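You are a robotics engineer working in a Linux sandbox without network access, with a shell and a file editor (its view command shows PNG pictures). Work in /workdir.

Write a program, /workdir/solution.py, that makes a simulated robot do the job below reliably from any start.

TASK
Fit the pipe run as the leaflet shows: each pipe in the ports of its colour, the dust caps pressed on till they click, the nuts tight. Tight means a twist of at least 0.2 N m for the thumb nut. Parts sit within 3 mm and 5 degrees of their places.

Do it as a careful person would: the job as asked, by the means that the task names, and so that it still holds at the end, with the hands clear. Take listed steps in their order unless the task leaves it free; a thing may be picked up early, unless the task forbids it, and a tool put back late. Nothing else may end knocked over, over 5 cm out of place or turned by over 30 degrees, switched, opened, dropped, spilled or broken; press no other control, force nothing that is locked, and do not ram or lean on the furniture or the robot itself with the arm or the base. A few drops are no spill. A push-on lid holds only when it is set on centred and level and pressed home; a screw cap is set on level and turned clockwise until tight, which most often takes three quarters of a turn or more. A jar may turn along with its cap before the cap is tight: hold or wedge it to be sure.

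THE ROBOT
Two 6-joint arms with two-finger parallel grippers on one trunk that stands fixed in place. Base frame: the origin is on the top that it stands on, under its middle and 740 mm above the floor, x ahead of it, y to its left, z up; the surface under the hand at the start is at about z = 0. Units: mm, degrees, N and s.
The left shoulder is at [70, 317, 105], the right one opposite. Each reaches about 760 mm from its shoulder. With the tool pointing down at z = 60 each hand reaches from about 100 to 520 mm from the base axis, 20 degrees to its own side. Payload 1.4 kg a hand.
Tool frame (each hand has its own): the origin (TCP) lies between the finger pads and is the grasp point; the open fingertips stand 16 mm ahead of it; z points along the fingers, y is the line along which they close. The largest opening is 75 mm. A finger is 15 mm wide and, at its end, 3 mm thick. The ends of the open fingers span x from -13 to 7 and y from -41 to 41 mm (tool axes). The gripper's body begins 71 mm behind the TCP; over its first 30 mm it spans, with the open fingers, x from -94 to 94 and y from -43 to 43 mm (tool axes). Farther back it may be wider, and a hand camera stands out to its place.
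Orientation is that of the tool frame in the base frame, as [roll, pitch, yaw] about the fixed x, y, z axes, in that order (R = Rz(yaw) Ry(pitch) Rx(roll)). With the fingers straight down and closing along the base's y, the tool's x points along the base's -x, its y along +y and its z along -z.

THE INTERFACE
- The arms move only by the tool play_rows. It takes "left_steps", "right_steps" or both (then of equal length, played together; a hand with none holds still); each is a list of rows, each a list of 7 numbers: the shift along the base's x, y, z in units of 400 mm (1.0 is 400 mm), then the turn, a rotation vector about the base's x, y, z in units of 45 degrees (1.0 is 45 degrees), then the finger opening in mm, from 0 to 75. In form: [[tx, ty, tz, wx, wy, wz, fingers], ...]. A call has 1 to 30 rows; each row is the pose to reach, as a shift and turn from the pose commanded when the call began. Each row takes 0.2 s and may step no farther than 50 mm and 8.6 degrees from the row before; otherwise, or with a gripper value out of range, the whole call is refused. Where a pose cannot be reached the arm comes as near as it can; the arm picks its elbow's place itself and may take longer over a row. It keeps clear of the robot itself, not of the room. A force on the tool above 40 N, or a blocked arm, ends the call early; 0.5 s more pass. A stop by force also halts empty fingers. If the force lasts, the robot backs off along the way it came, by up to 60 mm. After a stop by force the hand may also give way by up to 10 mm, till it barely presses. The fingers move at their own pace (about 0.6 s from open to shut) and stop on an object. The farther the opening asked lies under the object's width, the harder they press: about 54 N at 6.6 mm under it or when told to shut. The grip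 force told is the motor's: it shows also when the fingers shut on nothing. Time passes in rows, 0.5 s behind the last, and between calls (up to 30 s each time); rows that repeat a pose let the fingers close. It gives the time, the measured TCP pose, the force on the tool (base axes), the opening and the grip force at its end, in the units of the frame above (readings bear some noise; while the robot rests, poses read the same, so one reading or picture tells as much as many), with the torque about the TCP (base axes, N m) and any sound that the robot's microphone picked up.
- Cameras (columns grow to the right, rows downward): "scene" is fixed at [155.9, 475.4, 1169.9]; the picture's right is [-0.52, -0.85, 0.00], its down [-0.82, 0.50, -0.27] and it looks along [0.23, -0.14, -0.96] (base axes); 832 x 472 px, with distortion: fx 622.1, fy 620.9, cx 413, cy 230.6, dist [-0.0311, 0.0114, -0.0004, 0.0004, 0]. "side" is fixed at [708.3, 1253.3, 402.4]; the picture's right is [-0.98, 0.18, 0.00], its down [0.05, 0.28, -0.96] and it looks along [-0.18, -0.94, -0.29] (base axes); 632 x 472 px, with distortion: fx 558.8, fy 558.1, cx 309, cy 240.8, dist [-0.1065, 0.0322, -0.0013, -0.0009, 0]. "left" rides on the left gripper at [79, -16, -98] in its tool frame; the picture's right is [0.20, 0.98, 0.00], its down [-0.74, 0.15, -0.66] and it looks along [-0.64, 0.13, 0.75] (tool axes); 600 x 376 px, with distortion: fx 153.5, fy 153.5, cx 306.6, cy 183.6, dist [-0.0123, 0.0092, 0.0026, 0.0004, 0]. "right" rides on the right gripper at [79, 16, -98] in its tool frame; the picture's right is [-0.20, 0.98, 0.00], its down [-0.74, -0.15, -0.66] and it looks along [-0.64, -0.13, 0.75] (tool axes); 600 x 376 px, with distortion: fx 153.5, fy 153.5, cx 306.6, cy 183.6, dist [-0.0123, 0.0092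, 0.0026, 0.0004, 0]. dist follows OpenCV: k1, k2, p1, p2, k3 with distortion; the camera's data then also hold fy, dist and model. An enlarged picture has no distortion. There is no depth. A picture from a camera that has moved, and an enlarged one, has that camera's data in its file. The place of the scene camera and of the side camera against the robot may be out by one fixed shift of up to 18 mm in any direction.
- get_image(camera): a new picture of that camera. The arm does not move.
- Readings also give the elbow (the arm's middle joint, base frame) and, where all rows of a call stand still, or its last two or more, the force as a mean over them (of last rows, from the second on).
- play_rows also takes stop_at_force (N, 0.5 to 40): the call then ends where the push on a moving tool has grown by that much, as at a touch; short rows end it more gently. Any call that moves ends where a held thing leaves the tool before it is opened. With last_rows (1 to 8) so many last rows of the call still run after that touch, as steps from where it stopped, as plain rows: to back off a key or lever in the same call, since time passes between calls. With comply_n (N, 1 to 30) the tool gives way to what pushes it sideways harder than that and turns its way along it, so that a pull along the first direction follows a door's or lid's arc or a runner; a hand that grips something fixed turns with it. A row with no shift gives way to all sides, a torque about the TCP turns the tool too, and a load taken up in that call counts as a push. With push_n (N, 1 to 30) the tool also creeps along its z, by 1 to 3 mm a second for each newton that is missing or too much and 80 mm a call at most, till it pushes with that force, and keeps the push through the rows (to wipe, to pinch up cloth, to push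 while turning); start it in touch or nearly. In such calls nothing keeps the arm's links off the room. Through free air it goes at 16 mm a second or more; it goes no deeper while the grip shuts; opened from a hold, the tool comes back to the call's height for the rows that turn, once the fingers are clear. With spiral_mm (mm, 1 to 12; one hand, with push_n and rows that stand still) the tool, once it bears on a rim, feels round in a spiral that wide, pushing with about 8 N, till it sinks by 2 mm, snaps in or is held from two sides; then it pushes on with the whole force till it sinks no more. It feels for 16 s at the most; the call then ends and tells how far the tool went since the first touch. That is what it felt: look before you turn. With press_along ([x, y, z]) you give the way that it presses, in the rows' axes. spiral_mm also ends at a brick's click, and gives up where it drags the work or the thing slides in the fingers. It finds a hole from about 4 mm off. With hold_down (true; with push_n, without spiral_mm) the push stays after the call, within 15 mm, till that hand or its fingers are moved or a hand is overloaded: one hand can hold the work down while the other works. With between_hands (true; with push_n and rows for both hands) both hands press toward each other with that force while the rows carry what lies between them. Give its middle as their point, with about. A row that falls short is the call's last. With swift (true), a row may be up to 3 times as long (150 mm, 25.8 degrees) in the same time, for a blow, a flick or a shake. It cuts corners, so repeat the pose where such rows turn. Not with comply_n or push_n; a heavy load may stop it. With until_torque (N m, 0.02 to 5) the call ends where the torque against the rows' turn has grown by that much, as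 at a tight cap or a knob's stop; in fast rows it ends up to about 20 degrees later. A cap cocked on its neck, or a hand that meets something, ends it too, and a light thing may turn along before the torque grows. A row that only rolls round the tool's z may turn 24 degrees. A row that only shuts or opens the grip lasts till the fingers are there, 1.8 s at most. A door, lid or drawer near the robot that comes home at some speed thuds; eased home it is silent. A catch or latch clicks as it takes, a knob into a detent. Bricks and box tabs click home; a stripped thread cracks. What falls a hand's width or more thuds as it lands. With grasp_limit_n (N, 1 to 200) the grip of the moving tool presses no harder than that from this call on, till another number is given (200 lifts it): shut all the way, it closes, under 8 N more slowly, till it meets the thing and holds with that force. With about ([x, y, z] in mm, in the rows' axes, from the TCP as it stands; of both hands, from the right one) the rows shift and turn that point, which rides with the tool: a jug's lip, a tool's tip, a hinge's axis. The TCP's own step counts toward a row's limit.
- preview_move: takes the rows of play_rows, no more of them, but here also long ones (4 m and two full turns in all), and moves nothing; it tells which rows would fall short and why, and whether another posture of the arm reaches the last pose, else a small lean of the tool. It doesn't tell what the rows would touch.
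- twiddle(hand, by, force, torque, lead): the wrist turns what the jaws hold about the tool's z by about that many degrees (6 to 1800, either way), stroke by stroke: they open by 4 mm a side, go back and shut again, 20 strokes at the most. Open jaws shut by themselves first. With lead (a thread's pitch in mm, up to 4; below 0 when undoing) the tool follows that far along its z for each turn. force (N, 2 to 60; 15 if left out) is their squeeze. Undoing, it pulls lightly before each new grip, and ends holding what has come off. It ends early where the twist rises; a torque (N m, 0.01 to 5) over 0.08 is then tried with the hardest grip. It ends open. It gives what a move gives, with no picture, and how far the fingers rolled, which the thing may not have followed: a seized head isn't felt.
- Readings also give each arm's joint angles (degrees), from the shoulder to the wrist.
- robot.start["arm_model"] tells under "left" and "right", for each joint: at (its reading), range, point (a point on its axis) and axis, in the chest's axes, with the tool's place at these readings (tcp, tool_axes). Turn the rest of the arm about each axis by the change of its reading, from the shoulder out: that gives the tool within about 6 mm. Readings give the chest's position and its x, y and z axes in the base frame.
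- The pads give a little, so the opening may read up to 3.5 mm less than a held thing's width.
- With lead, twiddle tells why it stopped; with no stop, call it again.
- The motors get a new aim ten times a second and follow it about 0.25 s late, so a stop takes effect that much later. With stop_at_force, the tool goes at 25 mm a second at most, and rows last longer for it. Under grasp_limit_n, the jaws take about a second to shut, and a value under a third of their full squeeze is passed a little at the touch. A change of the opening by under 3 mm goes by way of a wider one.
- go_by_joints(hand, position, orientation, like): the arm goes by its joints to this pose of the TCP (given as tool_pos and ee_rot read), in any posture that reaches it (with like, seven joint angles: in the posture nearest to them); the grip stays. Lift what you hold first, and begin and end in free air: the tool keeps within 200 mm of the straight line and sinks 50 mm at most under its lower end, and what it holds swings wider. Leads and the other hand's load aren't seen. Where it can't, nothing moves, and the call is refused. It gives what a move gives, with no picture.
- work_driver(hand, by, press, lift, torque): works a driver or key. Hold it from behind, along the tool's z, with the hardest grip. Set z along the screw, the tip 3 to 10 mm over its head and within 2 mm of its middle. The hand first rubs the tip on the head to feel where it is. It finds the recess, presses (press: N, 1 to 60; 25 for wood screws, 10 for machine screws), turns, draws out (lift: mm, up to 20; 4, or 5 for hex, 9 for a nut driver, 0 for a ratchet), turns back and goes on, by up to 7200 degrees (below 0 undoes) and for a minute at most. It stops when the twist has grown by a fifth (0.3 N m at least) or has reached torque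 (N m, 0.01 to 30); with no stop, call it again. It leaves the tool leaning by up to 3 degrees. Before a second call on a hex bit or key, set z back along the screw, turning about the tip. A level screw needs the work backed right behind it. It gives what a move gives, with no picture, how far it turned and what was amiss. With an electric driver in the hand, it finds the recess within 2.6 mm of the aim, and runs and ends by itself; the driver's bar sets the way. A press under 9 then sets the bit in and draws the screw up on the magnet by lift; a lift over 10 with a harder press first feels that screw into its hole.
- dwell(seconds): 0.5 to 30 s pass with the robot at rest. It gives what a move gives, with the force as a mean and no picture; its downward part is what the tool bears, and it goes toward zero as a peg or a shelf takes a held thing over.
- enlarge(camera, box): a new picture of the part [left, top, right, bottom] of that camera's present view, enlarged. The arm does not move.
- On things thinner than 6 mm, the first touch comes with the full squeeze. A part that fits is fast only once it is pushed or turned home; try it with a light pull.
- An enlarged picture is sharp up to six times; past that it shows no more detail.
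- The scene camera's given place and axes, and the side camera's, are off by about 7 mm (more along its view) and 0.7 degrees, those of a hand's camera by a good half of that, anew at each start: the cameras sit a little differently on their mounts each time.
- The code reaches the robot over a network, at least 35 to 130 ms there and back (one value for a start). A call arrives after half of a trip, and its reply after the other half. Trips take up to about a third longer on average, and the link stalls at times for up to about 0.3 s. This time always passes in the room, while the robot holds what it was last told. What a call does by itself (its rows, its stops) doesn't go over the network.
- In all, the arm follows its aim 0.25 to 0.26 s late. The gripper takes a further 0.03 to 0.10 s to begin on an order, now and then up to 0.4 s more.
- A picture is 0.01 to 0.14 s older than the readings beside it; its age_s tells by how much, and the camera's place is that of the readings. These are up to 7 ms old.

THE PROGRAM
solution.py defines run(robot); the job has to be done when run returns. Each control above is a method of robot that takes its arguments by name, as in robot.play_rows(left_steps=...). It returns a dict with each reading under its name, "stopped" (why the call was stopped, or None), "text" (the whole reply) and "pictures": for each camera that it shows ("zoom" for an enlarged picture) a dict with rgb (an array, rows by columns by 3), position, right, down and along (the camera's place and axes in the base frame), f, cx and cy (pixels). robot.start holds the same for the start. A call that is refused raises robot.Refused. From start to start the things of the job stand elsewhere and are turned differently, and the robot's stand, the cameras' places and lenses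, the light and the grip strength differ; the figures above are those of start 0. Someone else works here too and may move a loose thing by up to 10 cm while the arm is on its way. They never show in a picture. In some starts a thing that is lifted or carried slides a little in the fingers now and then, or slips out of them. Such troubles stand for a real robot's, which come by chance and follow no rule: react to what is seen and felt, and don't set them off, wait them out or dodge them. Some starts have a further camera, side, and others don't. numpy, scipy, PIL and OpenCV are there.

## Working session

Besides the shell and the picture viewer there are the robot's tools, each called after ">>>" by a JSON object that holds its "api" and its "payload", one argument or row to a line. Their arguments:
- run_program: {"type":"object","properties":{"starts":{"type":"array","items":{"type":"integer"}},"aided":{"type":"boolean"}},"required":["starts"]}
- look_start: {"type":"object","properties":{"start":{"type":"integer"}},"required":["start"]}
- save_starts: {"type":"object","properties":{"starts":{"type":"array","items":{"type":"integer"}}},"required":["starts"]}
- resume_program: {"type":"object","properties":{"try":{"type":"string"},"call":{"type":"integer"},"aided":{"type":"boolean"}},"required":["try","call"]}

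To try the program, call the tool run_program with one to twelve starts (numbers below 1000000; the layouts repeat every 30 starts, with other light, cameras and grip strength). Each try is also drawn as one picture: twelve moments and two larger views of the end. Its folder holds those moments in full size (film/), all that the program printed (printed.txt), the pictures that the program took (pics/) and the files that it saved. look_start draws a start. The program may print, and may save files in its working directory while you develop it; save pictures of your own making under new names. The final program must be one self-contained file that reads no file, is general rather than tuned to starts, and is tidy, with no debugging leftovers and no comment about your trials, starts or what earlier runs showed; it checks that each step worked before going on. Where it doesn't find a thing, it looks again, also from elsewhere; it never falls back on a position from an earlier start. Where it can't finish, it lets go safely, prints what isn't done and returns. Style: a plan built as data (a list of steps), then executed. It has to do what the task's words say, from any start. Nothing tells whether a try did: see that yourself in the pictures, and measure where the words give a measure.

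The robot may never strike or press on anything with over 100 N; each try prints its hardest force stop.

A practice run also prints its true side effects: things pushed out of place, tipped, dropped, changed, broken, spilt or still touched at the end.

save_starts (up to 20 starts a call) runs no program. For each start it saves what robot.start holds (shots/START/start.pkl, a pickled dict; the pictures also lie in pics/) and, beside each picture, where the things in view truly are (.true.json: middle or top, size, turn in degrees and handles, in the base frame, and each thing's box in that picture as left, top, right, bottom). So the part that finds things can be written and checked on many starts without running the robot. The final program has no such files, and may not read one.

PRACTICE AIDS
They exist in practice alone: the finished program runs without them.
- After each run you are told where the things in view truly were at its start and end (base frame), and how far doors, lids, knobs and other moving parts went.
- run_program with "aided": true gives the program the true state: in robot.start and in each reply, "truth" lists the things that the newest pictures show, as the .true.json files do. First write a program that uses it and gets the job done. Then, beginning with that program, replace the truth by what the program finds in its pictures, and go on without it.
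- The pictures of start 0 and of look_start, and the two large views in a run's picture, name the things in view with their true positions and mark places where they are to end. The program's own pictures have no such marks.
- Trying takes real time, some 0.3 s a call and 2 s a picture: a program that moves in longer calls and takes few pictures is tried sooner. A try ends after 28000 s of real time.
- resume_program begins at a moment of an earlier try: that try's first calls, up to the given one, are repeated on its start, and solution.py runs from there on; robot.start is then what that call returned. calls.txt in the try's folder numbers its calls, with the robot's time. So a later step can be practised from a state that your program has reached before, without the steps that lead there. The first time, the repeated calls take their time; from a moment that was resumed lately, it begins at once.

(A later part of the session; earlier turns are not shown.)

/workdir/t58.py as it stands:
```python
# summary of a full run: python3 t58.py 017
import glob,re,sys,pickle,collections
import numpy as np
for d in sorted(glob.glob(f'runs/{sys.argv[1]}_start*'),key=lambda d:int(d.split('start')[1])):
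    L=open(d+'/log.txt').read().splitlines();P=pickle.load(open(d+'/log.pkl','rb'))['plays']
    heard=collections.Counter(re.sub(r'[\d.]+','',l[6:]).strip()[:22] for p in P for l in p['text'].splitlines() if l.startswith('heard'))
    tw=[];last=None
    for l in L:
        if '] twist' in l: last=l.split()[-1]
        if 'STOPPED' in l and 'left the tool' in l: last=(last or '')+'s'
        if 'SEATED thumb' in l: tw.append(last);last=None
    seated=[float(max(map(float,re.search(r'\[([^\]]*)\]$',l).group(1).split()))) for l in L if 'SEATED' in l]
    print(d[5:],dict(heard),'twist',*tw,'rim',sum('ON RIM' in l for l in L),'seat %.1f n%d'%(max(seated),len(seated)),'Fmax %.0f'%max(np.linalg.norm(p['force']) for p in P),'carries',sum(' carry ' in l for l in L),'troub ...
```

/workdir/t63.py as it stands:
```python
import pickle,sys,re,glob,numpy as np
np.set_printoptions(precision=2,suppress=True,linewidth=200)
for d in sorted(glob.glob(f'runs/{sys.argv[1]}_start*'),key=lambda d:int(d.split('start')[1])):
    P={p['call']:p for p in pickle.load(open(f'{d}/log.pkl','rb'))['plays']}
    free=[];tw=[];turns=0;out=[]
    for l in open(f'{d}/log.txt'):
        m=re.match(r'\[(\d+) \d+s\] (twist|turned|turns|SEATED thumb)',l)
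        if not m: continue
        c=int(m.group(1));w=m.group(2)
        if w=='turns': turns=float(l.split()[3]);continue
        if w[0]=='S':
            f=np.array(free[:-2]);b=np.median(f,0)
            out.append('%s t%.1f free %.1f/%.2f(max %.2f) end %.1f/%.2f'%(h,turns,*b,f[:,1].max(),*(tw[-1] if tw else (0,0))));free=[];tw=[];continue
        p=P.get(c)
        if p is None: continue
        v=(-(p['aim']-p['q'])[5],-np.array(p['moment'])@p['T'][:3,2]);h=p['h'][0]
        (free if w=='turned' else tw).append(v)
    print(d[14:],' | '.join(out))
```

>>> {"api": "run_program", "payload": {
  "starts": [77,70,90,62,65,67,68,69,71,72,79,61]
}}

```text
start 77: the program ran to its end; ended at 2597 s after 1511 calls; force stops 0; side effects: none; picture: runs/020_start77/film.png
truly, at the start (base frame, mm): red banded pipe middle [342.0, 395.0, 27.0], turned 0.0 degrees; yellow banded pipe middle [342.0, 321.0, 27.0], turned 0.0 degrees; blue banded pipe middle [342.0, 358.0, 27.0], turned 0.0 degrees; green banded pipe middle [342.0, 469.0, 39.0], turned 0.0 degrees; purple banded pipe middle [342.0, 432.0, 39.0], turned 0.0 degrees; black clamp block middle [217.0, -468.0, 9.0], turned 141.0 degrees; black clamp block middle [419.0, 15.0, 9.0], turned 5.0 degrees; brown clamp block middle [55.0, -150.0, 12.0], turned -162.0 degrees; brown clamp block middle [329.0, -135.0, 12.0], turned 101.0 degrees; cream clamp block middle [393.0, -235.0, 8.0], turned -73.0 degrees; cream clamp block middle [310.0, -353.0, 8.0], turned 92.0 degrees; thumb nut middle [279.0, -233.0, 10.0], turned 11.0 degrees; thumb nut middle [208.0, -135.0, 10.0], turned -154.0 degrees; thumb nut middle [209.0, -379.0, 10.0], turned 95.0 degrees; thumb nut middle [520.0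, -350.0, 10.0], turned -30.0 degrees; dust cap middle [150.0, -1.0, 9.0], turned 100.0 degrees
truly, at the end (base frame, mm): red banded pipe middle [277.0, 80.0, 43.0], turned -90.0 degrees; yellow banded pipe middle [307.0, 80.0, 43.0], turned -90.0 degrees; blue banded pipe middle [337.0, 80.0, 43.0], turned -90.0 degrees; green banded pipe middle [293.0, 81.0, 55.0], turned -90.0 degrees; purple banded pipe middle [323.0, 80.0, 55.0], turned -90.0 degrees; black clamp block middle [307.0, 125.0, 49.0], turned 90.0 degrees; black clamp block middle [307.0, 34.0, 49.0], turned -90.0 degrees; brown clamp block middle [308.0, 35.0, 70.0], turned 90.0 degrees; brown clamp block middle [308.0, 125.0, 70.0], turned 90.0 degrees; cream clamp block middle [308.0, 125.0, 90.0], turned -90.0 degrees; cream clamp block middle [307.0, 36.0, 90.0], turned 90.0 degrees; thumb nut middle [363.0, 35.0, 108.0], turned 39.0 degrees; thumb nut middle [363.0, 125.0, 108.0], turned 159.0 degrees; thumb nut middle [251.0, 35.0, 108.0], turned 179.0 degrees; thumb nut middle [251.0, 125.0, 108.0], turned 22.0 degrees; dust cap middle [368.0, 228.0, 43.0], turned 157.0 degrees
The pipe run is fitted.
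19 2596.6 369 3074 2

start 70: the program ran to its end; ended at 2061 s after 1174 calls; force stops 0; side effects: none; picture: runs/020_start70/film.png
truly, at the start (base frame, mm): red banded pipe middle [256.0, -88.0, 25.0], turned -146.0 degrees; yellow banded pipe middle [356.0, 229.0, 23.0], turned -18.0 degrees; blue banded pipe middle [342.0, 58.0, 27.0], turned 0.0 degrees; green banded pipe middle [342.0, 169.0, 39.0], turned 0.0 degrees; purple banded pipe middle [342.0, 132.0, 39.0], turned 0.0 degrees; black clamp block middle [154.0, -432.0, 9.0], turned -100.0 degrees; black clamp block middle [496.0, -735.0, 9.0], turned 61.0 degrees; brown clamp block middle [257.0, -502.0, 12.0], turned -90.0 degrees; brown clamp block middle [432.0, -421.0, 12.0], turned 156.0 degrees; cream clamp block middle [72.0, -584.0, 8.0], turned 180.0 degrees; cream clamp block middle [322.0, -567.0, 8.0], turned -97.0 degrees; thumb nut middle [156.0, -367.0, 10.0], turned -117.0 degrees; thumb nut middle [266.0, -627.0, 10.0], turned -135.0 degrees; thumb nut middle [362.0, -650.0, 10.0], turned 116.0 degrees; thumb nut middle [464.0, -646.0, 10.0], turned 36.0 degrees; dust cap middle [281.0, -681.0, 9.0], turned 141.0 degrees
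truly, at the end (base frame, mm): red banded pipe middle [277.0, -219.0, 43.0], turned 90.0 degrees; yellow banded pipe middle [307.0, -220.0, 43.0], turned -90.0 degrees; blue banded pipe middle [337.0, -220.0, 43.0], turned -90.0 degrees; green banded pipe middle [293.0, -220.0, 55.0], turned -90.0 degrees; purple banded pipe middle [322.0, -220.0, 55.0], turned -90.0 degrees; black clamp block middle [307.0, -175.0, 49.0], turned -90.0 degrees; black clamp block middle [307.0, -264.0, 49.0], turned 90.0 degrees; brown clamp block middle [307.0, -175.0, 70.0], turned -90.0 degrees; brown clamp block middle [307.0, -265.0, 70.0], turned 90.0 degrees; cream clamp block middle [307.0, -175.0, 90.0], turned -90.0 degrees; cream clamp block middle [307.0, -264.0, 90.0], turned -90.0 degrees; thumb nut middle [251.0, -265.0, 108.0], turned 58.0 degrees; thumb nut middle [363.0, -175.0, 108.0], turned -70.0 degrees; thumb nut middle [363.0, -265.0, 108.0], turned 122.0 degrees; thumb nut middle [251.0, -175.0, 108.0], turned 98.0 degrees; dust cap middle [246.0, -72.0, 43.0], turned -52.0 degrees
The pipe run is fitted.
19 2060.9 251 2437 0

start 90: the program ran to its end; ended at 2444 s after 1341 calls; force stops 0; side effects: none; picture: runs/020_start90/film.png
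truly, at the start (base frame, mm): red banded pipe middle [626.0, 333.0, 23.0], turned -127.0 degrees; yellow banded pipe middle [681.0, 480.0, 27.0], turned -45.0 degrees; blue banded pipe middle [707.0, 506.0, 27.0], turned -45.0 degrees; green banded pipe middle [786.0, 585.0, 39.0], turned -45.0 degrees; purple banded pipe middle [759.0, 559.0, 39.0], turned -45.0 degrees; black clamp block middle [348.0, 188.0, 9.0], turned -140.0 degrees; black clamp block middle [371.0, -112.0, 9.0], turned -158.0 degrees; brown clamp block middle [196.0, 65.0, 12.0], turned 42.0 degrees; brown clamp block middle [371.0, 70.0, 12.0], turned -133.0 degrees; cream clamp block middle [190.0, 269.0, 8.0], turned 30.0 degrees; cream clamp block middle [443.0, 135.0, 8.0], turned 135.0 degrees; thumb nut middle [260.0, 416.0, 10.0], turned -60.0 degrees; thumb nut middle [307.0, -171.0, 10.0], turned -145.0 degrees; thumb nut middle [135.0, -69.0, 10.0], turned 145.0 degrees; thumb nut middle [252.0, 134.0, 10.0], turned -100.0 degrees; dust cap middle [122.0, 374.0, 9.0], turned -9.0 degrees
truly, at the end (base frame, mm): red banded pipe middle [464.0, 355.0, 43.0], turned -135.0 degrees; yellow banded pipe middle [486.0, 335.0, 43.0], turned 45.0 degrees; blue banded pipe middle [507.0, 314.0, 43.0], turned 45.0 degrees; green banded pipe middle [475.0, 345.0, 55.0], turned 45.0 degrees; purple banded pipe middle [496.0, 324.0, 55.0], turned 45.0 degrees; black clamp block middle [453.0, 302.0, 49.0], turned -135.0 degrees; black clamp block middle [517.0, 366.0, 49.0], turned -135.0 degrees; brown clamp block middle [453.0, 302.0, 70.0], turned 45.0 degrees; brown clamp block middle [517.0, 366.0, 70.0], turned -135.0 degrees; cream clamp block middle [517.0, 365.0, 90.0], turned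 -135.0 degrees; cream clamp block middle [453.0, 302.0, 90.0], turned 45.0 degrees; thumb nut middle [494.0, 263.0, 108.0], turned -109.0 degrees; thumb nut middle [414.0, 342.0, 108.0], turned -96.0 degrees; thumb nut middle [478.0, 406.0, 108.0], turned -135.0 degrees; thumb nut middle [557.0, 327.0, 108.0], turned -53.0 degrees; dust cap middle [338.0, 273.0, 43.0], turned -118.0 degrees
The pipe run is fitted.
19 2443.9 276 2852 2

start 62: the program ran to its end; ended at 1957 s after 1119 calls; force stops 0; side effects: none; picture: runs/020_start62/film.png
truly, at the start (base frame, mm): red banded pipe middle [342.0, 95.0, 27.0], turned 0.0 degrees; yellow banded pipe middle [343.0, -41.0, 23.0], turned 174.0 degrees; blue banded pipe middle [342.0, 58.0, 27.0], turned 0.0 degrees; green banded pipe middle [342.0, 169.0, 39.0], turned 0.0 degrees; purple banded pipe middle [342.0, 132.0, 39.0], turned 0.0 degrees; black clamp block middle [204.0, -662.0, 9.0], turned -88.0 degrees; black clamp block middle [416.0, -499.0, 9.0], turned -28.0 degrees; brown clamp block middle [218.0, -466.0, 12.0], turned 45.0 degrees; brown clamp block middle [544.0, -615.0, 12.0], turned -39.0 degrees; cream clamp block middle [140.0, -561.0, 8.0], turned -99.0 degrees; cream clamp block middle [312.0, -510.0, 8.0], turned -8.0 degrees; thumb nut middle [454.0, -640.0, 10.0], turned 44.0 degrees; thumb nut middle [416.0, -760.0, 10.0], turned 134.0 degrees; thumb nut middle [322.0, -639.0, 10.0], turned -77.0 degrees; thumb nut middle [432.0, -325.0, 10.0], turned 32.0 degrees; dust cap middle [384.0, -704.0, 9.0], turned 5.0 degrees
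truly, at the end (base frame, mm): red banded pipe middle [277.0, -220.0, 43.0], turned 90.0 degrees; yellow banded pipe middle [307.0, -220.0, 43.0], turned -90.0 degrees; blue banded pipe middle [337.0, -221.0, 43.0], turned -90.0 degrees; green banded pipe middle [292.0, -220.0, 55.0], turned -90.0 degrees; purple banded pipe middle [322.0, -220.0, 55.0], turned -90.0 degrees; black clamp block middle [307.0, -175.0, 49.0], turned -90.0 degrees; black clamp block middle [307.0, -265.0, 49.0], turned 90.0 degrees; brown clamp block middle [307.0, -176.0, 70.0], turned 90.0 degrees; brown clamp block middle [308.0, -266.0, 70.0], turned 90.0 degrees; cream clamp block middle [306.0, -176.0, 90.0], turned -90.0 degrees; cream clamp block middle [307.0, -266.0, 90.0], turned 90.0 degrees; thumb nut middle [251.0, -175.0, 108.0], turned 105.0 degrees; thumb nut middle [251.0, -265.0, 108.0], turned 147.0 degrees; thumb nut middle [363.0, -265.0, 108.0], turned -40.0 degrees; thumb nut middle [363.0, -175.0, 108.0], turned -12.0 degrees; dust cap middle [246.0, -72.0, 43.0], turned 105.0 degrees
The pipe run is fitted.
19 1956.8 243 2169 0

start 65: the program ran to its end; ended at 2059 s after 1191 calls; force stops 0; side effects: none; picture: runs/020_start65/film.png
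truly, at the start (base frame, mm): red banded pipe middle [326.0, 159.0, 24.0], turned -12.0 degrees; yellow banded pipe middle [342.0, 221.0, 27.0], turned 0.0 degrees; blue banded pipe middle [342.0, 258.0, 27.0], turned 0.0 degrees; green banded pipe middle [342.0, 369.0, 39.0], turned 0.0 degrees; purple banded pipe middle [342.0, 332.0, 39.0], turned 0.0 degrees; black clamp block middle [435.0, -21.0, 9.0], turned -174.0 degrees; black clamp block middle [423.0, -248.0, 9.0], turned -90.0 degrees; brown clamp block middle [318.0, -349.0, 12.0], turned 171.0 degrees; brown clamp block middle [449.0, -292.0, 12.0], turned -85.0 degrees; cream clamp block middle [154.0, -490.0, 8.0], turned 28.0 degrees; cream clamp block middle [72.0, -131.0, 8.0], turned -60.0 degrees; thumb nut middle [443.0, -161.0, 10.0], turned 71.0 degrees; thumb nut middle [122.0, -232.0, 10.0], turned -27.0 degrees; thumb nut middle [245.0, -254.0, 10.0], turned -93.0 degrees; thumb nut middle [525.0, -395.0, 10.0], turned -108.0 degrees; dust cap middle [444.0, -208.0, 9.0], turned -123.0 degrees
truly, at the end (base frame, mm): red banded pipe middle [278.0, -20.0, 43.0], turned -90.0 degrees; yellow banded pipe middle [308.0, -19.0, 43.0], turned -90.0 degrees; blue banded pipe middle [338.0, -20.0, 43.0], turned -90.0 degrees; green banded pipe middle [292.0, -20.0, 55.0], turned -90.0 degrees; purple banded pipe middle [322.0, -21.0, 55.0], turned -90.0 degrees; black clamp block middle [308.0, 25.0, 49.0], turned -90.0 degrees; black clamp block middle [308.0, -66.0, 49.0], turned -90.0 degrees; brown clamp block middle [308.0, -66.0, 70.0], turned 90.0 degrees; brown clamp block middle [307.0, 25.0, 70.0], turned -90.0 degrees; cream clamp block middle [307.0, -64.0, 90.0], turned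 90.0 degrees; cream clamp block middle [307.0, 26.0, 90.0], turned 90.0 degrees; thumb nut middle [363.0, -65.0, 108.0], turned 53.0 degrees; thumb nut middle [251.0, -65.0, 108.0], turned -39.0 degrees; thumb nut middle [363.0, 25.0, 108.0], turned -107.0 degrees; thumb nut middle [251.0, 25.0, 108.0], turned -73.0 degrees; dust cap middle [246.0, -168.0, 43.0], turned -163.0 degrees
The pipe run is fitted.
19 2059.0 250 2357 0

start 67: the program ran to its end; ended at 2122 s after 1153 calls; force stops 0; side effects: none; picture: runs/020_start67/film.png
truly, at the start (base frame, mm): red banded pipe middle [238.0, 790.0, 23.0], turned -170.0 degrees; yellow banded pipe middle [342.0, 521.0, 27.0], turned 0.0 degrees; blue banded pipe middle [439.0, 374.0, 23.0], turned 75.0 degrees; green banded pipe middle [342.0, 669.0, 39.0], turned 0.0 degrees; purple banded pipe middle [342.0, 632.0, 39.0], turned 0.0 degrees; black clamp block middle [147.0, -12.0, 9.0], turned -110.0 degrees; black clamp block middle [419.0, 110.0, 9.0], turned -175.0 degrees; brown clamp block middle [356.0, -249.0, 12.0], turned -173.0 degrees; brown clamp block middle [459.0, -6.0, 12.0], turned -94.0 degrees; cream clamp block middle [278.0, -64.0, 8.0], turned 2.0 degrees; cream clamp block middle [410.0, -65.0, 8.0], turned -80.0 degrees; thumb nut middle [155.0, 277.0, 10.0], turned -94.0 degrees; thumb nut middle [173.0, 95.0, 10.0], turned -52.0 degrees; thumb nut middle [125.0, -186.0, 10.0], turned -87.0 degrees; thumb nut middle [265.0, -175.0, 10.0], turned -170.0 degrees; dust cap middle [404.0, -121.0, 9.0], turned 128.0 degrees
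truly, at the end (base frame, mm): red banded pipe middle [277.0, 280.0, 43.0], turned 90.0 degrees; yellow banded pipe middle [307.0, 280.0, 43.0], turned -90.0 degrees; blue banded pipe middle [337.0, 281.0, 43.0], turned -90.0 degrees; green banded pipe middle [292.0, 280.0, 55.0], turned -90.0 degrees; purple banded pipe middle [322.0, 280.0, 55.0], turned -90.0 degrees; black clamp block middle [308.0, 325.0, 49.0], turned -90.0 degrees; black clamp block middle [308.0, 235.0, 49.0], turned -90.0 degrees; brown clamp block middle [308.0, 235.0, 70.0], turned -90.0 degrees; brown clamp block middle [307.0, 326.0, 70.0], turned -90.0 degrees; cream clamp block middle [307.0, 325.0, 90.0], turned 90.0 degrees; cream clamp block middle [307.0, 235.0, 90.0], turned -90.0 degrees; thumb nut middle [251.0, 235.0, 108.0], turned -151.0 degrees; thumb nut middle [363.0, 325.0, 108.0], turned -5.0 degrees; thumb nut middle [251.0, 325.0, 108.0], turned 9.0 degrees; thumb nut middle [363.0, 235.0, 108.0], turned -117.0 degrees; dust cap middle [368.0, 428.0, 43.0], turned -164.0 degrees
The pipe run is fitted.
19 2121.7 247 2429 1

start 68: the program ran to its end; ended at 2058 s after 1088 calls; force stops 0; side effects: none; picture: runs/020_start68/film.png
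truly, at the start (base frame, mm): red banded pipe middle [342.0, 395.0, 27.0], turned 0.0 degrees; yellow banded pipe middle [342.0, 321.0, 27.0], turned 0.0 degrees; blue banded pipe middle [342.0, 358.0, 27.0], turned 0.0 degrees; green banded pipe middle [342.0, 469.0, 39.0], turned 0.0 degrees; purple banded pipe middle [342.0, 432.0, 39.0], turned 0.0 degrees; black clamp block middle [265.0, -149.0, 9.0], turned -90.0 degrees; black clamp block middle [422.0, -166.0, 9.0], turned -86.0 degrees; brown clamp block middle [189.0, -197.0, 12.0], turned -94.0 degrees; brown clamp block middle [412.0, -352.0, 12.0], turned -111.0 degrees; cream clamp block middle [343.0, -528.0, 8.0], turned -112.0 degrees; cream clamp block middle [490.0, -237.0, 8.0], turned -96.0 degrees; thumb nut middle [234.0, -411.0, 10.0], turned 113.0 degrees; thumb nut middle [586.0, -170.0, 10.0], turned -9.0 degrees; thumb nut middle [300.0, -366.0, 10.0], turned 46.0 degrees; thumb nut middle [173.0, -372.0, 10.0], turned -38.0 degrees; dust cap middle [304.0, -192.0, 9.0], turned 69.0 degrees
truly, at the end (base frame, mm): red banded pipe middle [277.0, 80.0, 43.0], turned -90.0 degrees; yellow banded pipe middle [307.0, 80.0, 43.0], turned -90.0 degrees; blue banded pipe middle [337.0, 80.0, 43.0], turned -90.0 degrees; green banded pipe middle [292.0, 80.0, 55.0], turned -90.0 degrees; purple banded pipe middle [322.0, 80.0, 55.0], turned -90.0 degrees; black clamp block middle [307.0, 125.0, 49.0], turned 90.0 degrees; black clamp block middle [307.0, 34.0, 49.0], turned -90.0 degrees; brown clamp block middle [307.0, 125.0, 70.0], turned 90.0 degrees; brown clamp block middle [307.0, 35.0, 70.0], turned -90.0 degrees; cream clamp block middle [307.0, 125.0, 90.0], turned -90.0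 degrees; cream clamp block middle [307.0, 35.0, 90.0], turned -90.0 degrees; thumb nut middle [363.0, 125.0, 108.0], turned -139.0 degrees; thumb nut middle [251.0, 35.0, 108.0], turned -56.0 degrees; thumb nut middle [363.0, 35.0, 108.0], turned 98.0 degrees; thumb nut middle [251.0, 125.0, 108.0], turned 61.0 degrees; dust cap middle [246.0, 228.0, 43.0], turned 136.0 degrees
The pipe run is fitted.
19 2058.3 244 2318 1

start 69: the program ran to its end; ended at 2304 s after 1269 calls; force stops 0; side effects: none; picture: runs/020_start69/film.png
truly, at the start (base frame, mm): red banded pipe middle [248.0, 618.0, 23.0], turned -159.0 degrees; yellow banded pipe middle [342.0, 371.0, 27.0], turned 0.0 degrees; blue banded pipe middle [330.0, 269.0, 25.0], turned 148.0 degrees; green banded pipe middle [342.0, 519.0, 39.0], turned 0.0 degrees; purple banded pipe middle [342.0, 482.0, 39.0], turned 0.0 degrees; black clamp block middle [424.0, -410.0, 9.0], turned 116.0 degrees; black clamp block middle [470.0, -109.0, 9.0], turned 88.0 degrees; brown clamp block middle [249.0, -378.0, 12.0], turned 1.0 degrees; brown clamp block middle [589.0, -217.0, 12.0], turned -90.0 degrees; cream clamp block middle [125.0, 0.0, 8.0], turned -13.0 degrees; cream clamp block middle [310.0, -167.0, 8.0], turned 120.0 degrees; thumb nut middle [451.0, -301.0, 10.0], turned -65.0 degrees; thumb nut middle [195.0, 109.0, 10.0], turned 67.0 degrees; thumb nut middle [444.0, -47.0, 10.0], turned -66.0 degrees; thumb nut middle [346.0, -67.0, 10.0], turned -50.0 degrees; dust cap middle [337.0, -288.0, 9.0], turned -2.0 degrees
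truly, at the end (base frame, mm): red banded pipe middle [278.0, 130.0, 43.0], turned 90.0 degrees; yellow banded pipe middle [308.0, 130.0, 43.0], turned -90.0 degrees; blue banded pipe middle [337.0, 130.0, 43.0], turned 90.0 degrees; green banded pipe middle [292.0, 130.0, 55.0], turned -90.0 degrees; purple banded pipe middle [322.0, 130.0, 55.0], turned -90.0 degrees; black clamp block middle [308.0, 84.0, 49.0], turned 90.0 degrees; black clamp block middle [308.0, 175.0, 49.0], turned 90.0 degrees; brown clamp block middle [308.0, 175.0, 70.0], turned 90.0 degrees; brown clamp block middle [308.0, 84.0, 70.0], turned -90.0 degrees; cream clamp block middle [308.0, 175.0, 90.0], turned 90.0 degrees; cream clamp block middle [307.0, 84.0, 90.0], turned 90.0 degrees; thumb nut middle [251.0, 85.0, 108.0], turned -18.0 degrees; thumb nut middle [363.0, 175.0, 108.0], turned -57.0 degrees; thumb nut middle [251.0, 175.0, 108.0], turned -84.0 degrees; thumb nut middle [363.0, 85.0, 108.0], turned -5.0 degrees; dust cap middle [246.0, -18.0, 43.0], turned 48.0 degrees
The pipe run is fitted.
19 2303.7 317 2612 0

start 71: the program ran to its end; ended at 2089 s after 1162 calls; force stops 0; side effects: none; picture: runs/020_start71/film.png
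truly, at the start (base frame, mm): red banded pipe middle [331.0, 858.0, 23.0], turned 22.0 degrees; yellow banded pipe middle [241.0, 496.0, 25.0], turned 53.0 degrees; blue banded pipe middle [342.0, 658.0, 27.0], turned 0.0 degrees; green banded pipe middle [342.0, 769.0, 39.0], turned 0.0 degrees; purple banded pipe middle [342.0, 732.0, 39.0], turned 0.0 degrees; black clamp block middle [261.0, 143.0, 9.0], turned -89.0 degrees; black clamp block middle [446.0, 139.0, 9.0], turned -89.0 degrees; brown clamp block middle [36.0, 136.0, 12.0], turned -131.0 degrees; brown clamp block middle [447.0, 97.0, 12.0], turned -91.0 degrees; cream clamp block middle [214.0, 13.0, 8.0], turned -14.0 degrees; cream clamp block middle [409.0, -45.0, 8.0], turned 95.0 degrees; thumb nut middle [321.0, -117.0, 10.0], turned -31.0 degrees; thumb nut middle [176.0, -101.0, 10.0], turned 115.0 degrees; thumb nut middle [585.0, 14.0, 10.0], turned 141.0 degrees; thumb nut middle [185.0, 283.0, 10.0], turned -3.0 degrees; dust cap middle [180.0, 237.0, 9.0], turned 118.0 degrees
truly, at the end (base frame, mm): red banded pipe middle [277.0, 379.0, 43.0], turned 90.0 degrees; yellow banded pipe middle [307.0, 381.0, 43.0], turned 90.0 degrees; blue banded pipe middle [337.0, 380.0, 43.0], turned -90.0 degrees; green banded pipe middle [292.0, 380.0, 55.0], turned -90.0 degrees; purple banded pipe middle [322.0, 381.0, 55.0], turned 90.0 degrees; black clamp block middle [308.0, 425.0, 49.0], turned -90.0 degrees; black clamp block middle [307.0, 336.0, 49.0], turned -90.0 degrees; brown clamp block middle [307.0, 426.0, 70.0], turned -90.0 degrees; brown clamp block middle [307.0, 336.0, 70.0], turned -90.0 degrees; cream clamp block middle [307.0, 425.0, 90.0], turned 90.0 degrees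; cream clamp block middle [307.0, 336.0, 90.0], turned 90.0 degrees; thumb nut middle [363.0, 335.0, 108.0], turned 35.0 degrees; thumb nut middle [363.0, 425.0, 108.0], turned -160.0 degrees; thumb nut middle [251.0, 425.0, 108.0], turned -175.0 degrees; thumb nut middle [251.0, 335.0, 108.0], turned 69.0 degrees; dust cap middle [246.0, 528.0, 43.0], turned 156.0 degrees
The pipe run is fitted.
19 2089.1 253 2414 1

start 72: the program ran to its end; ended at 2566 s after 1496 calls; force stops 0; side effects: none; picture: runs/020_start72/film.png
truly, at the start (base frame, mm): red banded pipe middle [333.0, 681.0, 23.0], turned 5.0 degrees; yellow banded pipe middle [442.0, 178.0, 23.0], turned -99.0 degrees; blue banded pipe middle [342.0, 458.0, 27.0], turned 0.0 degrees; green banded pipe middle [342.0, 569.0, 39.0], turned 0.0 degrees; purple banded pipe middle [342.0, 532.0, 39.0], turned 0.0 degrees; black clamp block middle [159.0, -359.0, 9.0], turned -11.0 degrees; black clamp block middle [393.0, -17.0, 9.0], turned -90.0 degrees; brown clamp block middle [274.0, -349.0, 12.0], turned 57.0 degrees; brown clamp block middle [403.0, -91.0, 12.0], turned 93.0 degrees; cream clamp block middle [132.0, 15.0, 8.0], turned -57.0 degrees; cream clamp block middle [396.0, -176.0, 8.0], turned -58.0 degrees; thumb nut middle [280.0, -265.0, 10.0], turned 91.0 degrees; thumb nut middle [565.0, -209.0, 10.0], turned 116.0 degrees; thumb nut middle [531.0, -348.0, 10.0], turned 78.0 degrees; thumb nut middle [171.0, -81.0, 10.0], turned 61.0 degrees; dust cap middle [248.0, -116.0, 9.0], turned 63.0 degrees
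truly, at the end (base frame, mm): red banded pipe middle [277.0, 181.0, 43.0], turned -90.0 degrees; yellow banded pipe middle [307.0, 180.0, 43.0], turned -90.0 degrees; blue banded pipe middle [337.0, 180.0, 43.0], turned -90.0 degrees; green banded pipe middle [292.0, 181.0, 55.0], turned -90.0 degrees; purple banded pipe middle [322.0, 181.0, 55.0], turned -90.0 degrees; black clamp block middle [308.0, 136.0, 49.0], turned 90.0 degrees; black clamp block middle [307.0, 224.0, 49.0], turned -90.0 degrees; brown clamp block middle [308.0, 135.0, 70.0], turned 90.0 degrees; brown clamp block middle [308.0, 226.0, 70.0], turned 90.0 degrees; cream clamp block middle [307.0, 226.0, 90.0], turned 90.0 degrees; cream clamp block middle [308.0, 135.0, 90.0], turned -90.0 degrees; thumb nut middle [363.0, 135.0, 108.0], turned 96.0 degrees; thumb nut middle [251.0, 135.0, 108.0], turned 161.0 degrees; thumb nut middle [251.0, 225.0, 108.0], turned 94.0 degrees; thumb nut middle [363.0, 225.0, 108.0], turned 99.0 degrees; dust cap middle [368.0, 32.0, 43.0], turned 173.0 degrees
The pipe run is fitted.
19 2565.9 357 2957 1

start 79: the program ran to its end; ended at 1966 s after 1099 calls; force stops 0; side effects: none; picture: runs/020_start79/film.png
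truly, at the start (base frame, mm): red banded pipe middle [342.0, 395.0, 27.0], turned 0.0 degrees; yellow banded pipe middle [342.0, 321.0, 27.0], turned 0.0 degrees; blue banded pipe middle [342.0, 358.0, 27.0], turned 0.0 degrees; green banded pipe middle [342.0, 469.0, 39.0], turned 0.0 degrees; purple banded pipe middle [342.0, 432.0, 39.0], turned 0.0 degrees; black clamp block middle [426.0, 2.0, 9.0], turned -1.0 degrees; black clamp block middle [545.0, -305.0, 9.0], turned -119.0 degrees; brown clamp block middle [149.0, -61.0, 12.0], turned -40.0 degrees; brown clamp block middle [492.0, -180.0, 12.0], turned -95.0 degrees; cream clamp block middle [212.0, -192.0, 8.0], turned -47.0 degrees; cream clamp block middle [422.0, -500.0, 8.0], turned -58.0 degrees; thumb nut middle [104.0, -154.0, 10.0], turned -16.0 degrees; thumb nut middle [164.0, -388.0, 10.0], turned -77.0 degrees; thumb nut middle [527.0, -416.0, 10.0], turned -52.0 degrees; thumb nut middle [243.0, -278.0, 10.0], turned 9.0 degrees; dust cap middle [382.0, -300.0, 9.0], turned 21.0 degrees
truly, at the end (base frame, mm): red banded pipe middle [277.0, 80.0, 43.0], turned -90.0 degrees; yellow banded pipe middle [307.0, 80.0, 43.0], turned -90.0 degrees; blue banded pipe middle [337.0, 80.0, 43.0], turned -90.0 degrees; green banded pipe middle [292.0, 81.0, 55.0], turned -90.0 degrees; purple banded pipe middle [322.0, 81.0, 55.0], turned -90.0 degrees; black clamp block middle [307.0, 126.0, 49.0], turned 90.0 degrees; black clamp block middle [307.0, 34.0, 49.0], turned -90.0 degrees; brown clamp block middle [307.0, 126.0, 70.0], turned 90.0 degrees; brown clamp block middle [308.0, 34.0, 70.0], turned -90.0 degrees; cream clamp block middle [308.0, 125.0, 90.0], turned 90.0 degrees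; cream clamp block middle [307.0, 34.0, 90.0], turned -90.0 degrees; thumb nut middle [363.0, 125.0, 108.0], turned 28.0 degrees; thumb nut middle [251.0, 35.0, 108.0], turned 36.0 degrees; thumb nut middle [251.0, 125.0, 108.0], turned 15.0 degrees; thumb nut middle [363.0, 35.0, 108.0], turned 56.0 degrees; dust cap middle [368.0, -68.0, 43.0], turned -19.0 degrees
The pipe run is fitted.
19 1966.2 233 2200 0

start 61: the program ran to its end; ended at 2371 s after 1294 calls; force stops 0; side effects: none; picture: runs/020_start61/film.png
truly, at the start (base frame, mm): red banded pipe middle [342.0, 595.0, 27.0], turned 0.0 degrees; yellow banded pipe middle [226.0, 455.0, 23.0], turned 6.0 degrees; blue banded pipe middle [342.0, 558.0, 27.0], turned 0.0 degrees; green banded pipe middle [342.0, 669.0, 39.0], turned 0.0 degrees; purple banded pipe middle [342.0, 632.0, 39.0], turned 0.0 degrees; black clamp block middle [242.0, 0.0, 9.0], turned 178.0 degrees; black clamp block middle [401.0, 31.0, 9.0], turned -103.0 degrees; brown clamp block middle [135.0, -180.0, 12.0], turned -87.0 degrees; brown clamp block middle [419.0, 230.0, 12.0], turned 179.0 degrees; cream clamp block middle [84.0, 159.0, 8.0], turned -129.0 degrees; cream clamp block middle [358.0, -29.0, 8.0], turned -92.0 degrees; thumb nut middle [65.0, -57.0, 10.0], turned 111.0 degrees; thumb nut middle [391.0, -223.0, 10.0], turned -130.0 degrees; thumb nut middle [395.0, -96.0, 10.0], turned 103.0 degrees; thumb nut middle [569.0, -7.0, 10.0], turned 68.0 degrees; dust cap middle [514.0, -92.0, 9.0], turned 143.0 degrees
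truly, at the end (base frame, mm): red banded pipe middle [277.0, 281.0, 43.0], turned 90.0 degrees; yellow banded pipe middle [307.0, 279.0, 43.0], turned -90.0 degrees; blue banded pipe middle [337.0, 280.0, 43.0], turned -90.0 degrees; green banded pipe middle [293.0, 280.0, 55.0], turned -90.0 degrees; purple banded pipe middle [323.0, 280.0, 55.0], turned -90.0 degrees; black clamp block middle [308.0, 324.0, 49.0], turned -90.0 degrees; black clamp block middle [308.0, 235.0, 49.0], turned -90.0 degrees; brown clamp block middle [308.0, 235.0, 70.0], turned 90.0 degrees; brown clamp block middle [308.0, 325.0, 70.0], turned -90.0 degrees; cream clamp block middle [308.0, 325.0, 90.0], turned -90.0 degrees; cream clamp block middle [307.0, 234.0, 90.0], turned -90.0 degrees; thumb nut middle [363.0, 235.0, 108.0], turned -166.0 degrees; thumb nut middle [251.0, 235.0, 108.0], turned -70.0 degrees; thumb nut middle [363.0, 325.0, 108.0], turned 160.0 degrees; thumb nut middle [251.0, 325.0, 108.0], turned 161.0 degrees; dust cap middle [246.0, 132.0, 43.0], turned -176.0 degrees
The pipe run is fitted.
19 2371.0 301 2802 2
```

```bash
cd /workdir; python3 t58.py 020 | cut -c1-220; python3 t63.py 020; grep -h TROUBLE runs/020_start*/log.txt | cut -c1-140; diff -rq src src_020
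```

```text
020_start61 {'snap': 4} twist 0.51 0.51 0.55 0.53 rim 0 seat 2.9 n21 Fmax 20 carries 24 troubles 2
020_start62 {'snap': 4} twist 0.52 0.50 0.52 0.59 rim 1 seat 1.9 n20 Fmax 23 carries 20 troubles 0
020_start65 {'snap': 4} twist 0.52 0.51 0.53 0.51 rim 1 seat 2.3 n20 Fmax 20 carries 21 troubles 0
020_start67 {'snap': 4} twist 0.51 0.53 0.53 0.55 rim 0 seat 0.6 n19 Fmax 14 carries 21 troubles 1
020_start68 {'snap': 4} twist 0.50 0.51 0.51 0.51 rim 0 seat 1.2 n19 Fmax 16 carries 20 troubles 1
020_start69 {'snap': 4} twist 0.52 0.50 0.52 0.51 rim 3 seat 1.7 n19 Fmax 15 carries 20 troubles 0
020_start70 {'snap': 4} twist 0.53 0.43 0.55 0.51 rim 2 seat 1.6 n19 Fmax 17 carries 20 troubles 0
020_start71 {'snap': 4} twist 0.53 0.52 0.54 0.54 rim 2 seat 1.5 n19 Fmax 17 carries 21 troubles 1
020_start72 {'snap': 4} twist 0.55 0.56 0.50 0.52 rim 9 seat 2.6 n21 Fmax 25 carries 21 troubles 1
020_start77 {'snap': 4} twist 0.52 0.57 0.67 0.51 rim 14 seat 1.4 n19 Fmax 25 carries 24 troubles 2
020_start79 {'snap': 4} twist 0.51 0.61 0.56 0.54 rim 1 seat 1.3 n19 Fmax 16 carries 19 troubles 0
020_start90 {'snap': 4} twist 0.55 0.52 0.52 0.53 rim 0 seat 1.6 n19 Fmax 15 carries 24 troubles 2
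61 l t6.0 free 1.5/0.07(max 0.10) end 4.5/0.51 | l t6.2 free 1.7/0.08(max 0.11) end 4.4/0.51 | l t6.0 free 1.3/0.09(max 0.12) end 5.0/0.55 | l t6.0 free 1.4/0.08(max 0.12) end 4.1/0.53
62 r t5.9 free 1.9/0.07(max 0.12) end 4.7/0.52 | r t6.0 free 1.9/0.08(max 0.12) end 4.0/0.50 | r t6.0 free 1.4/0.08(max 0.13) end 4.6/0.52 | r t6.0 free 1.7/0.09(max 0.11) end 4.7/0.59
65 l t6.1 free 1.2/0.06(max 0.14) end 4.0/0.52 | r t5.9 free 1.5/0.07(max 0.10) end 3.5/0.51 | l t6.0 free 1.4/0.08(max 0.11) end 4.1/0.53 | r t6.0 free 1.4/0.08(max 0.13) end 4.6/0.51
67 l t6.0 free 1.7/0.09(max 0.13) end 5.1/0.51 | l t6.0 free 2.0/0.10(max 0.12) end 4.9/0.53 | l t6.0 free 1.7/0.09(max 0.11) end 4.5/0.53 | l t6.2 free 1.4/0.09(max 0.12) end 4.1/0.55
68 l t6.0 free 1.7/0.09(max 0.11) end 3.9/0.50 | l t6.0 free 1.5/0.08(max 0.11) end 4.3/0.51 | l t6.0 free 1.7/0.10(max 0.13) end 3.9/0.51 | l t6.0 free 1.7/0.09(max 0.12) end 3.9/0.51
69 l t6.0 free 1.7/0.09(max 0.11) end 4.1/0.52 | l t6.0 free 1.8/0.09(max 0.12) end 4.7/0.50 | l t6.0 free 1.6/0.09(max 0.11) end 4.2/0.52 | l t6.0 free 1.8/0.09(max 0.13) end 4.0/0.51
70 r t6.0 free 1.6/0.07(max 0.12) end 4.7/0.53 | r t6.0 free 1.6/0.07(max 0.10) end 4.2/0.43 | r t6.0 free 1.4/0.10(max 0.12) end 4.6/0.55 | r t6.2 free 1.4/0.07(max 0.12) end 4.0/0.51
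71 l t6.0 free 1.9/0.08(max 0.12) end 4.5/0.53 | l t6.0 free 1.7/0.08(max 0.15) end 4.1/0.52 | l t6.0 free 1.7/0.08(max 0.10) end 4.4/0.54 | l t6.0 free 1.6/0.09(max 0.13) end 5.0/0.54
72 l t6.0 free 1.5/0.09(max 0.13) end 5.1/0.55 | l t6.0 free 1.6/0.09(max 0.12) end 4.8/0.56 | l t6.2 free 1.2/0.09(max 0.12) end 4.1/0.50 | l t6.2 free 1.6/0.08(max 0.13) end 4.3/0.52
77 l t6.4 free 0.1/0.08(max 0.28) end 3.6/0.57 | r t6.0 free 1.6/0.16(max 0.23) end 3.6/0.57 | l t6.0 free 0.3/0.08(max 0.11) end 4.4/0.71 | r t6.0 free 1.3/0.07(max 0.12) end 4.1/0.51
79 l t5.9 free 1.6/0.09(max 0.11) end 4.3/0.51 | l t6.0 free 1.5/0.06(max 0.14) end 4.1/0.70 | l t6.0 free 1.7/0.10(max 0.12) end 4.2/0.56 | l t6.0 free 1.7/0.08(max 0.11) end 3.9/0.54
90 l t6.0 free 1.5/0.19(max 0.27) end 3.3/0.55 | l t6.0 free 1.2/0.10(max 0.15) end 3.4/0.54 | l t6.7 free 1.4/0.10(max 0.24) end 3.5/0.52 | l t6.0 free 1.3/0.05(max 0.11) end 3.8/0.53
[647 833s] TROUBLE Trouble the cream block sits badly in the fingers
[990 1544s] TROUBLE Lost the thumb nut is not where it was
[792 1185s] TROUBLE Trouble something is in the way of the fingers at the thumb nut
[853 1429s] TROUBLE Lost the thumb nut is not where it was
[914 1449s] TROUBLE Trouble the thumb nut sits badly in the fingers
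[857 1189s] TROUBLE Trouble the green pipe jams
[466 650s] TROUBLE Slipped the right arm was stopped: stopped in row 3 (right hand): the held thing left the tool; the commanded pose is now
[599 954s] TROUBLE Trouble something is in the way of the fingers at the brown block
[179 236s] TROUBLE Trouble the left arm was stopped: it came too near the robot itself
[743 1036s] TROUBLE Trouble no way found to bring the cream block to its place
```

```bash
cd /workdir && for s in 77 72; do echo == $s; grep -E "carry|ON RIM|TROUBLE|SEATED|SLID|STOPPED" runs/020_start$s/log.txt | awk '/ON RIM|TROUBLE|SLID|STOPPED/{if(c!=""){print c;c=""};print;next} /carry/{c=$0}' | cut -c1-150; done
```

```text
== 77
[451 622s] carry brown block right 0 [  0. -36.   0.] [-21.29   0.    27.06] from [ 326. -141.    0.] to [305. 118.  58.] tilt 0.03
[465 649s] STOPPED stopped in row 3 (right hand): the held thing left the tool; the commanded pose is now the measured one [0.4 2.1 0.7] 0.00 []
[466 650s] TROUBLE Slipped the right arm was stopped: stopped in row 3 (right hand): the held thing left the tool; the commanded pose is now the measu
[564 889s] carry brown block right 0 [15.97  7.95  1.12] [ 1.25 -4.54 25.82] from [  52. -156.   -0.] to [124. -26.   0.] tilt 0.00
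[576 911s] hold across 4.20 sup 0.33 [ 0.81 -0.63  3.83  0.23 -1.42  0.09] SLID
[580 916s] hold across 8.72 sup 0.51 [  4.61  -0.43  -3.23  -0.11 -13.15   0.31] SLID
[588 930s] carry brown block left 0 [  0. -16.   0.] [-18.48   0.    27.31] from [120. -27.   0.] to [305.  28.  58.] tilt 0.04
[599 954s] TROUBLE Trouble something is in the way of the fingers at the brown block
[663 1089s] carry purple pipe left 0 [ 0. -8.  0.] [-78.97   0.     6.93] from [340. 425.  66.] to [319.  73.  82.] tilt 0.03
[699 1137s] ON RIM 0.00 0.00 [-0.19  3.46 14.43 -0.23 -1.59 14.42]
[715 1153s] ON RIM 0.00 0.00 [ 0.34  1.04 12.04  0.34  0.12 12.51]
[730 1169s] ON RIM 0.00 1.50 [ 0.09  3.13 13.52  0.03 -2.68 15.4 ]
[748 1186s] ON RIM 0.00 -1.50 [ 0.45  1.4  12.57  0.38 -4.6  14.  ]
[763 1201s] ON RIM 1.50 0.00 [ 1.16  1.15 11.83  1.13 -2.55 14.55]
[780 1217s] ON RIM -1.50 0.00 [-1.12  0.84 16.31 -1.12  0.98 16.55]
[792 1228s] ON RIM 0.00 3.00 [ 0.48  7.03 17.56  0.41  1.7  21.  ]
[805 1241s] ON RIM 0.00 -3.00 [ 0.11 -2.33 16.23  0.09 -3.89 19.55]
[822 1259s] hold across 1.50 sup 0.77 [ 0.11  0.3  -0.43  0.01  0.34  0.18] SLID
[829 1267s] carry green pipe left 0 [0. 0. 0.] [-78.   0.   7.] from [340. 462.  66.] to [289.  73.  82.] tilt 0.03
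[844 1290s] hold across 9.49 sup 0.69 [ 0.03  0.42 -3.35 -0.35  2.35  0.24] SLID
[868 1311s] ON RIM 0.00 0.00 [ 0.51  1.86 11.24  0.46 -2.32 14.18]
[890 1329s] ON RIM 0.00 0.00 [ 0.79  1.24 16.28  0.78 -0.78 17.37]
[914 1349s] ON RIM 0.00 1.50 [ 0.14  2.42 14.32  0.14  0.9  12.94]
[928 1359s] ON RIM 0.00 -1.50 [ 0.39 -0.67 14.41  0.39 -2.53 13.76]
[949 1376s] ON RIM 1.50 0.00 [ 1.52  0.38 14.94  1.52 -0.62 15.77]
[1046 1495s] carry thumb nut left 0 [  0. -12.   0.] [-1.87  0.   22.11] from [ 204. -142.    0.] to [360. 118.  98.] tilt 0.01
[1084 1555s] ON RIM 0.00 0.00 [-4.72  0.9  17.33]
== 72
[179 293s] carry dust cap left 0 [0. 0. 0.] [ 0.   0.  20.5] from [262. -63.  -0.] to [365. 323.  34.] tilt 0.04
[208 350s] ON RIM 0.00 0.00 [-0.35  0.02  8.92]
[352 552s] carry black block left 0 [  0. -12.   0.] [30.13  0.   21.61] from [390. -23.  -0.] to [304. 218.  40.] tilt 0.02
[368 581s] hold across 1.86 sup 0.50 [ 0.96 -0.06  0.98  0.02 -0.65  0.07] SLID
[462 716s] carry yellow pipe left 0 [0. 0. 0.] [-8.  0.  7.] from [442. 176.  32.] to [305. 172.  58.] tilt 0.03
[472 731s] hold across 2.71 sup 0.72 [-0.41 -0.11 -1.25  0.01  0.75 -0.15] SLID
[498 759s] carry blue pipe left 0 [0. 0. 0.] [-21.   0.   7.] from [342. 450.  33.] to [334. 173.  58.] tilt 0.05
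[513 782s] hold across 1.50 sup 0.59 [-0.62 -0.13  1.15 -0.03  1.    0.19] SLID
[564 837s] hold across 2.06 sup 0.66 [ 0.12  0.01 -1.48 -0.01  0.45  0.22] SLID
[614 899s] carry brown block left 0 [  0. -20.   0.] [-19.08   0.    27.43] from [400. -97.  -0.] to [304. 219.  58.] tilt 0.07
[628 920s] hold across 1.79 sup 0.71 [ 1.26  0.01  1.08 -0.05 -0.29 -0.08] SLID
[694 1001s] carry purple pipe left 0 [0. 0. 0.] [-78.   0.   7.] from [339. 526.  62.] to [319. 174.  82.] tilt 0.08
[707 1026s] hold across 3.97 sup 0.71 [-1.21  0.24 -0.28 -0.12  1.12  0.03] SLID
[710 1032s] hold across 3.07 sup 0.58 [-0.63  0.52  2.1  -0.2  -0.38  0.46] SLID
[726 1048s] hold across 10.29 sup 0.58 [-0.37  0.16  3.35 -0.01 -2.67  0.14] SLID
[726 1048s] ON RIM 0.00 0.00 [ 1.12 -0.58  4.14  1.01  0.55 12.16]
[739 1061s] ON RIM 0.00 0.00 [ 0.59 -0.73 11.87  0.59 -0.84 11.48]
[754 1076s] ON RIM 0.00 1.50 [ 0.44  1.7  12.18  0.44  1.6  10.56]
[756 1078s] hold across 1.61 sup 0.58 [ 0.08  0.02  0.48 -0.13 -0.41 -0.  ] SLID
[766 1088s] hold across 1.60 sup 0.58 [-0.17 -0.05 -0.56  0.06  0.37  0.03] SLID
[766 1088s] ON RIM 0.00 -1.50 [-0.99 -1.72 13.01 -1.01 -0.12 10.97]
[781 1103s] ON RIM 1.50 0.00 [ 1.19 -0.35 12.21  1.19  0.12 11.88]
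[800 1123s] hold across 8.74 sup 0.59 [-0.25  0.08  2.92  0.01 -2.25  0.09] SLID
[800 1123s] ON RIM -1.50 0.00 [ 0.97 -0.4   4.61  0.89  0.12 11.61]
[823 1146s] carry green pipe left 0 [0. 0. 0.] [-78.   0.   7.] from [338. 565.  63.] to [289. 174.  82.] tilt 0.08
[833 1160s] hold across 4.44 sup 0.68 [-1.13  0.2  -0.26 -0.28  1.31 -0.04] SLID
[836 1167s] hold across 3.98 sup 0.48 [-0.04  0.39  1.87 -0.2  -0.82  0.17] SLID
[853 1184s] hold across 1.66 sup 0.65 [ 0.05 -0.21 -0.71 -0.01  0.31 -0.19] SLID
[857 1189s] TROUBLE Trouble the green pipe jams
[861 1192s] hold across 4.79 sup 0.50 [-0.68  0.13 -0.71  0.17  1.37  0.04] SLID
[866 1201s] hold across 1.78 sup 0.70 [ 0.35 -0.1  -1.33  0.07  0.23 -0.21] SLID
[895 1263s] carry green pipe left 0 [  0. -24.   0.] [-80.85   0.     6.39] from [ 64. 610.  63.] to [289. 175.  82.] tilt 0.09
[904 1288s] hold across 2.08 sup 0.64 [-1.19  0.13  0.27 -0.82  0.64 -0.02] SLID
[907 1296s] hold across 1.74 sup 0.70 [-1.51  0.36  0.52 -0.08  0.32  0.44] SLID
[910 1298s] hold across 1.88 sup 0.70 [-0.05  0.05  0.88 -0.1  -0.38  0.03] SLID
[923 1311s] hold across 2.23 sup 0.68 [ 0.52 -0.07  0.63  0.09 -0.52 -0.03] SLID
[1232 1963s] carry thumb nut right 0 [  0. -40.   0.] [-5.79  0.   21.76] from [ 528. -354.    0.] to [248. 219.  98.] tilt 0.08
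[1265 2016s] ON RIM 0.00 0.00 [-0.45  1.44 18.73]
[1285 2041s] ON RIM 0.00 0.00 [-0.99  0.88 17.38]
[1371 2273s] STOPPED stopped in row 5 (left hand): the held thing left the tool; the commanded pose is now the measured one [-0.4  0.1 -0.9] 24.80 []
[1385 2291s] carry thumb nut right 0 [  0. -20.   0.] [-3.08  0.   22.43] from [ 562. -213.    0.] to [248. 129.  98.] tilt 0.08
[1481 2544s] STOPPED stopped in row 12 (left hand): the held thing left the tool; the commanded pose is now the measured one [-0.2 -0.2  1.1] 25.20 []
```

```bash
cd /workdir && grep -E "plan|carry|TROUBLE" runs/020_start90/log.txt | awk -F'[][ ]' '$2>=690 && $2<=860' | cut -c1-170; grep -B14 -A3 "in the way of the fingers" runs/020_start67/log.txt | cut -c1-150
```

```text
[707 988s] plan cream block 0 direct left 14.84 first None
[707 988s] carry cream block left 0 [ 0. 28.  0.] [36.23  0.   20.69] from [203. 270.   0.] to [531. 368.  82.] tilt 0.03
[717 1004s] off plan [-0.29 -0.02  1.01 -0.42 -0.11  0.15] room [1.94 1.9 ] gap [ 5.31 25.   87.02]
[743 1036s] plan cream block 0 direct left inf first None
[743 1036s] plan cream block 1 direct left inf first None
[743 1036s] plan cream block 2 direct left inf first None
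[743 1036s] plan cream block 3 direct left inf first None
[743 1036s] plan cream block 4 direct left inf first None
[743 1036s] plan cream block 5 direct left inf first None
[743 1036s] TROUBLE Trouble no way found to bring the cream block to its place
[794 1205s] plan cream block 0 direct left 7.44 first None
[794 1205s] carry cream block left 0 [  0. -16.   0.] [-34.48   0.    21.81] from [456. 137.   0.] to [467. 304.  82.] tilt 0.03
[803 1229s] off plan [-1.56  0.03  0.38  0.06  0.09  0.17] room [20.65 10.49] gap [ 4.34 21.82 85.93]
[828 1257s] plan thumb nut 0 direct left 7.41 first None
[828 1257s] carry thumb nut left 0 [  0. -28.   0.] [-4.23  0.   22.41] from [264. 136.   0.] to [570. 329.  98.] tilt 0.03
[837 1271s] off plan [-1.63 -0.11  1.13  0.04  0.22 -0.01] room [25.58 17.51] gap [  4.72  25.   102.78]
[775 1156s] twist 1.00 turned 1.09 lag 5.13 0.51
[779 1161s] correct l base plate pic [779] ok sup 0.60 n 212 moved [ 1.   1.   0.4  0.3 -0.2  0. ] at [302. 275.   0.]
[780 1161s] correct l thumb nut pic [780] ok sup 0.61 n 97 moved [ 0.  -0.5 -0.8  0.3  0.3 -0. ] at [358. 321.  97.]
[780 1161s] SEATED thumb nut [-0.81]
[780 1161s] SNAP 16 thumb nut
[780 1161s] plan thumb nut 0 direct left 6.00 first None
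[780 1161s] carry thumb nut left 0 [  0. -16.   0.] [-2.48  0.   22.31] from [ 259. -178.    0.] to [357. 231.  98.] tilt 0.07
[784 1175s] correct l thumb nut pic [784] ok sup 0.62 n 120 moved [-0.4  0.3  0.5 -0.   0.   0. ] at [ 259. -178.    1.]
[786 1177s] correct l thumb nut pic [786] ok sup 0.59 n 125 moved [ 0.3  0.5  0.3 -0.   0.  -0. ] at [ 259. -178.    0.]
[787 1179s] grasp miss [0.08 0.4  1.85] push 0.41
[788 1180s] grasp miss [-0.16  0.94 -2.72] push -0.53
[789 1181s] grasp miss [ 0.36 -0.4  -2.73] push -7.37
[790 1182s] grasp miss [ 0.03  0.39 -2.82] push -7.95
[791 1184s] grasp miss [-0.95  2.68 -3.18] push -8.92
[792 1185s] TROUBLE Trouble something is in the way of the fingers at the thumb nut
[798 1194s] leads thumb nut 
[800 1199s] leads thumb nut [ 255. -193.]0.88
[808 1222s] correct r leaflet pic [808] ok sup 0.68 n 132 moved [ 5.1 -0.2  4.5  0.6  0.3 -0.1] at [485. 271.   9.]
```

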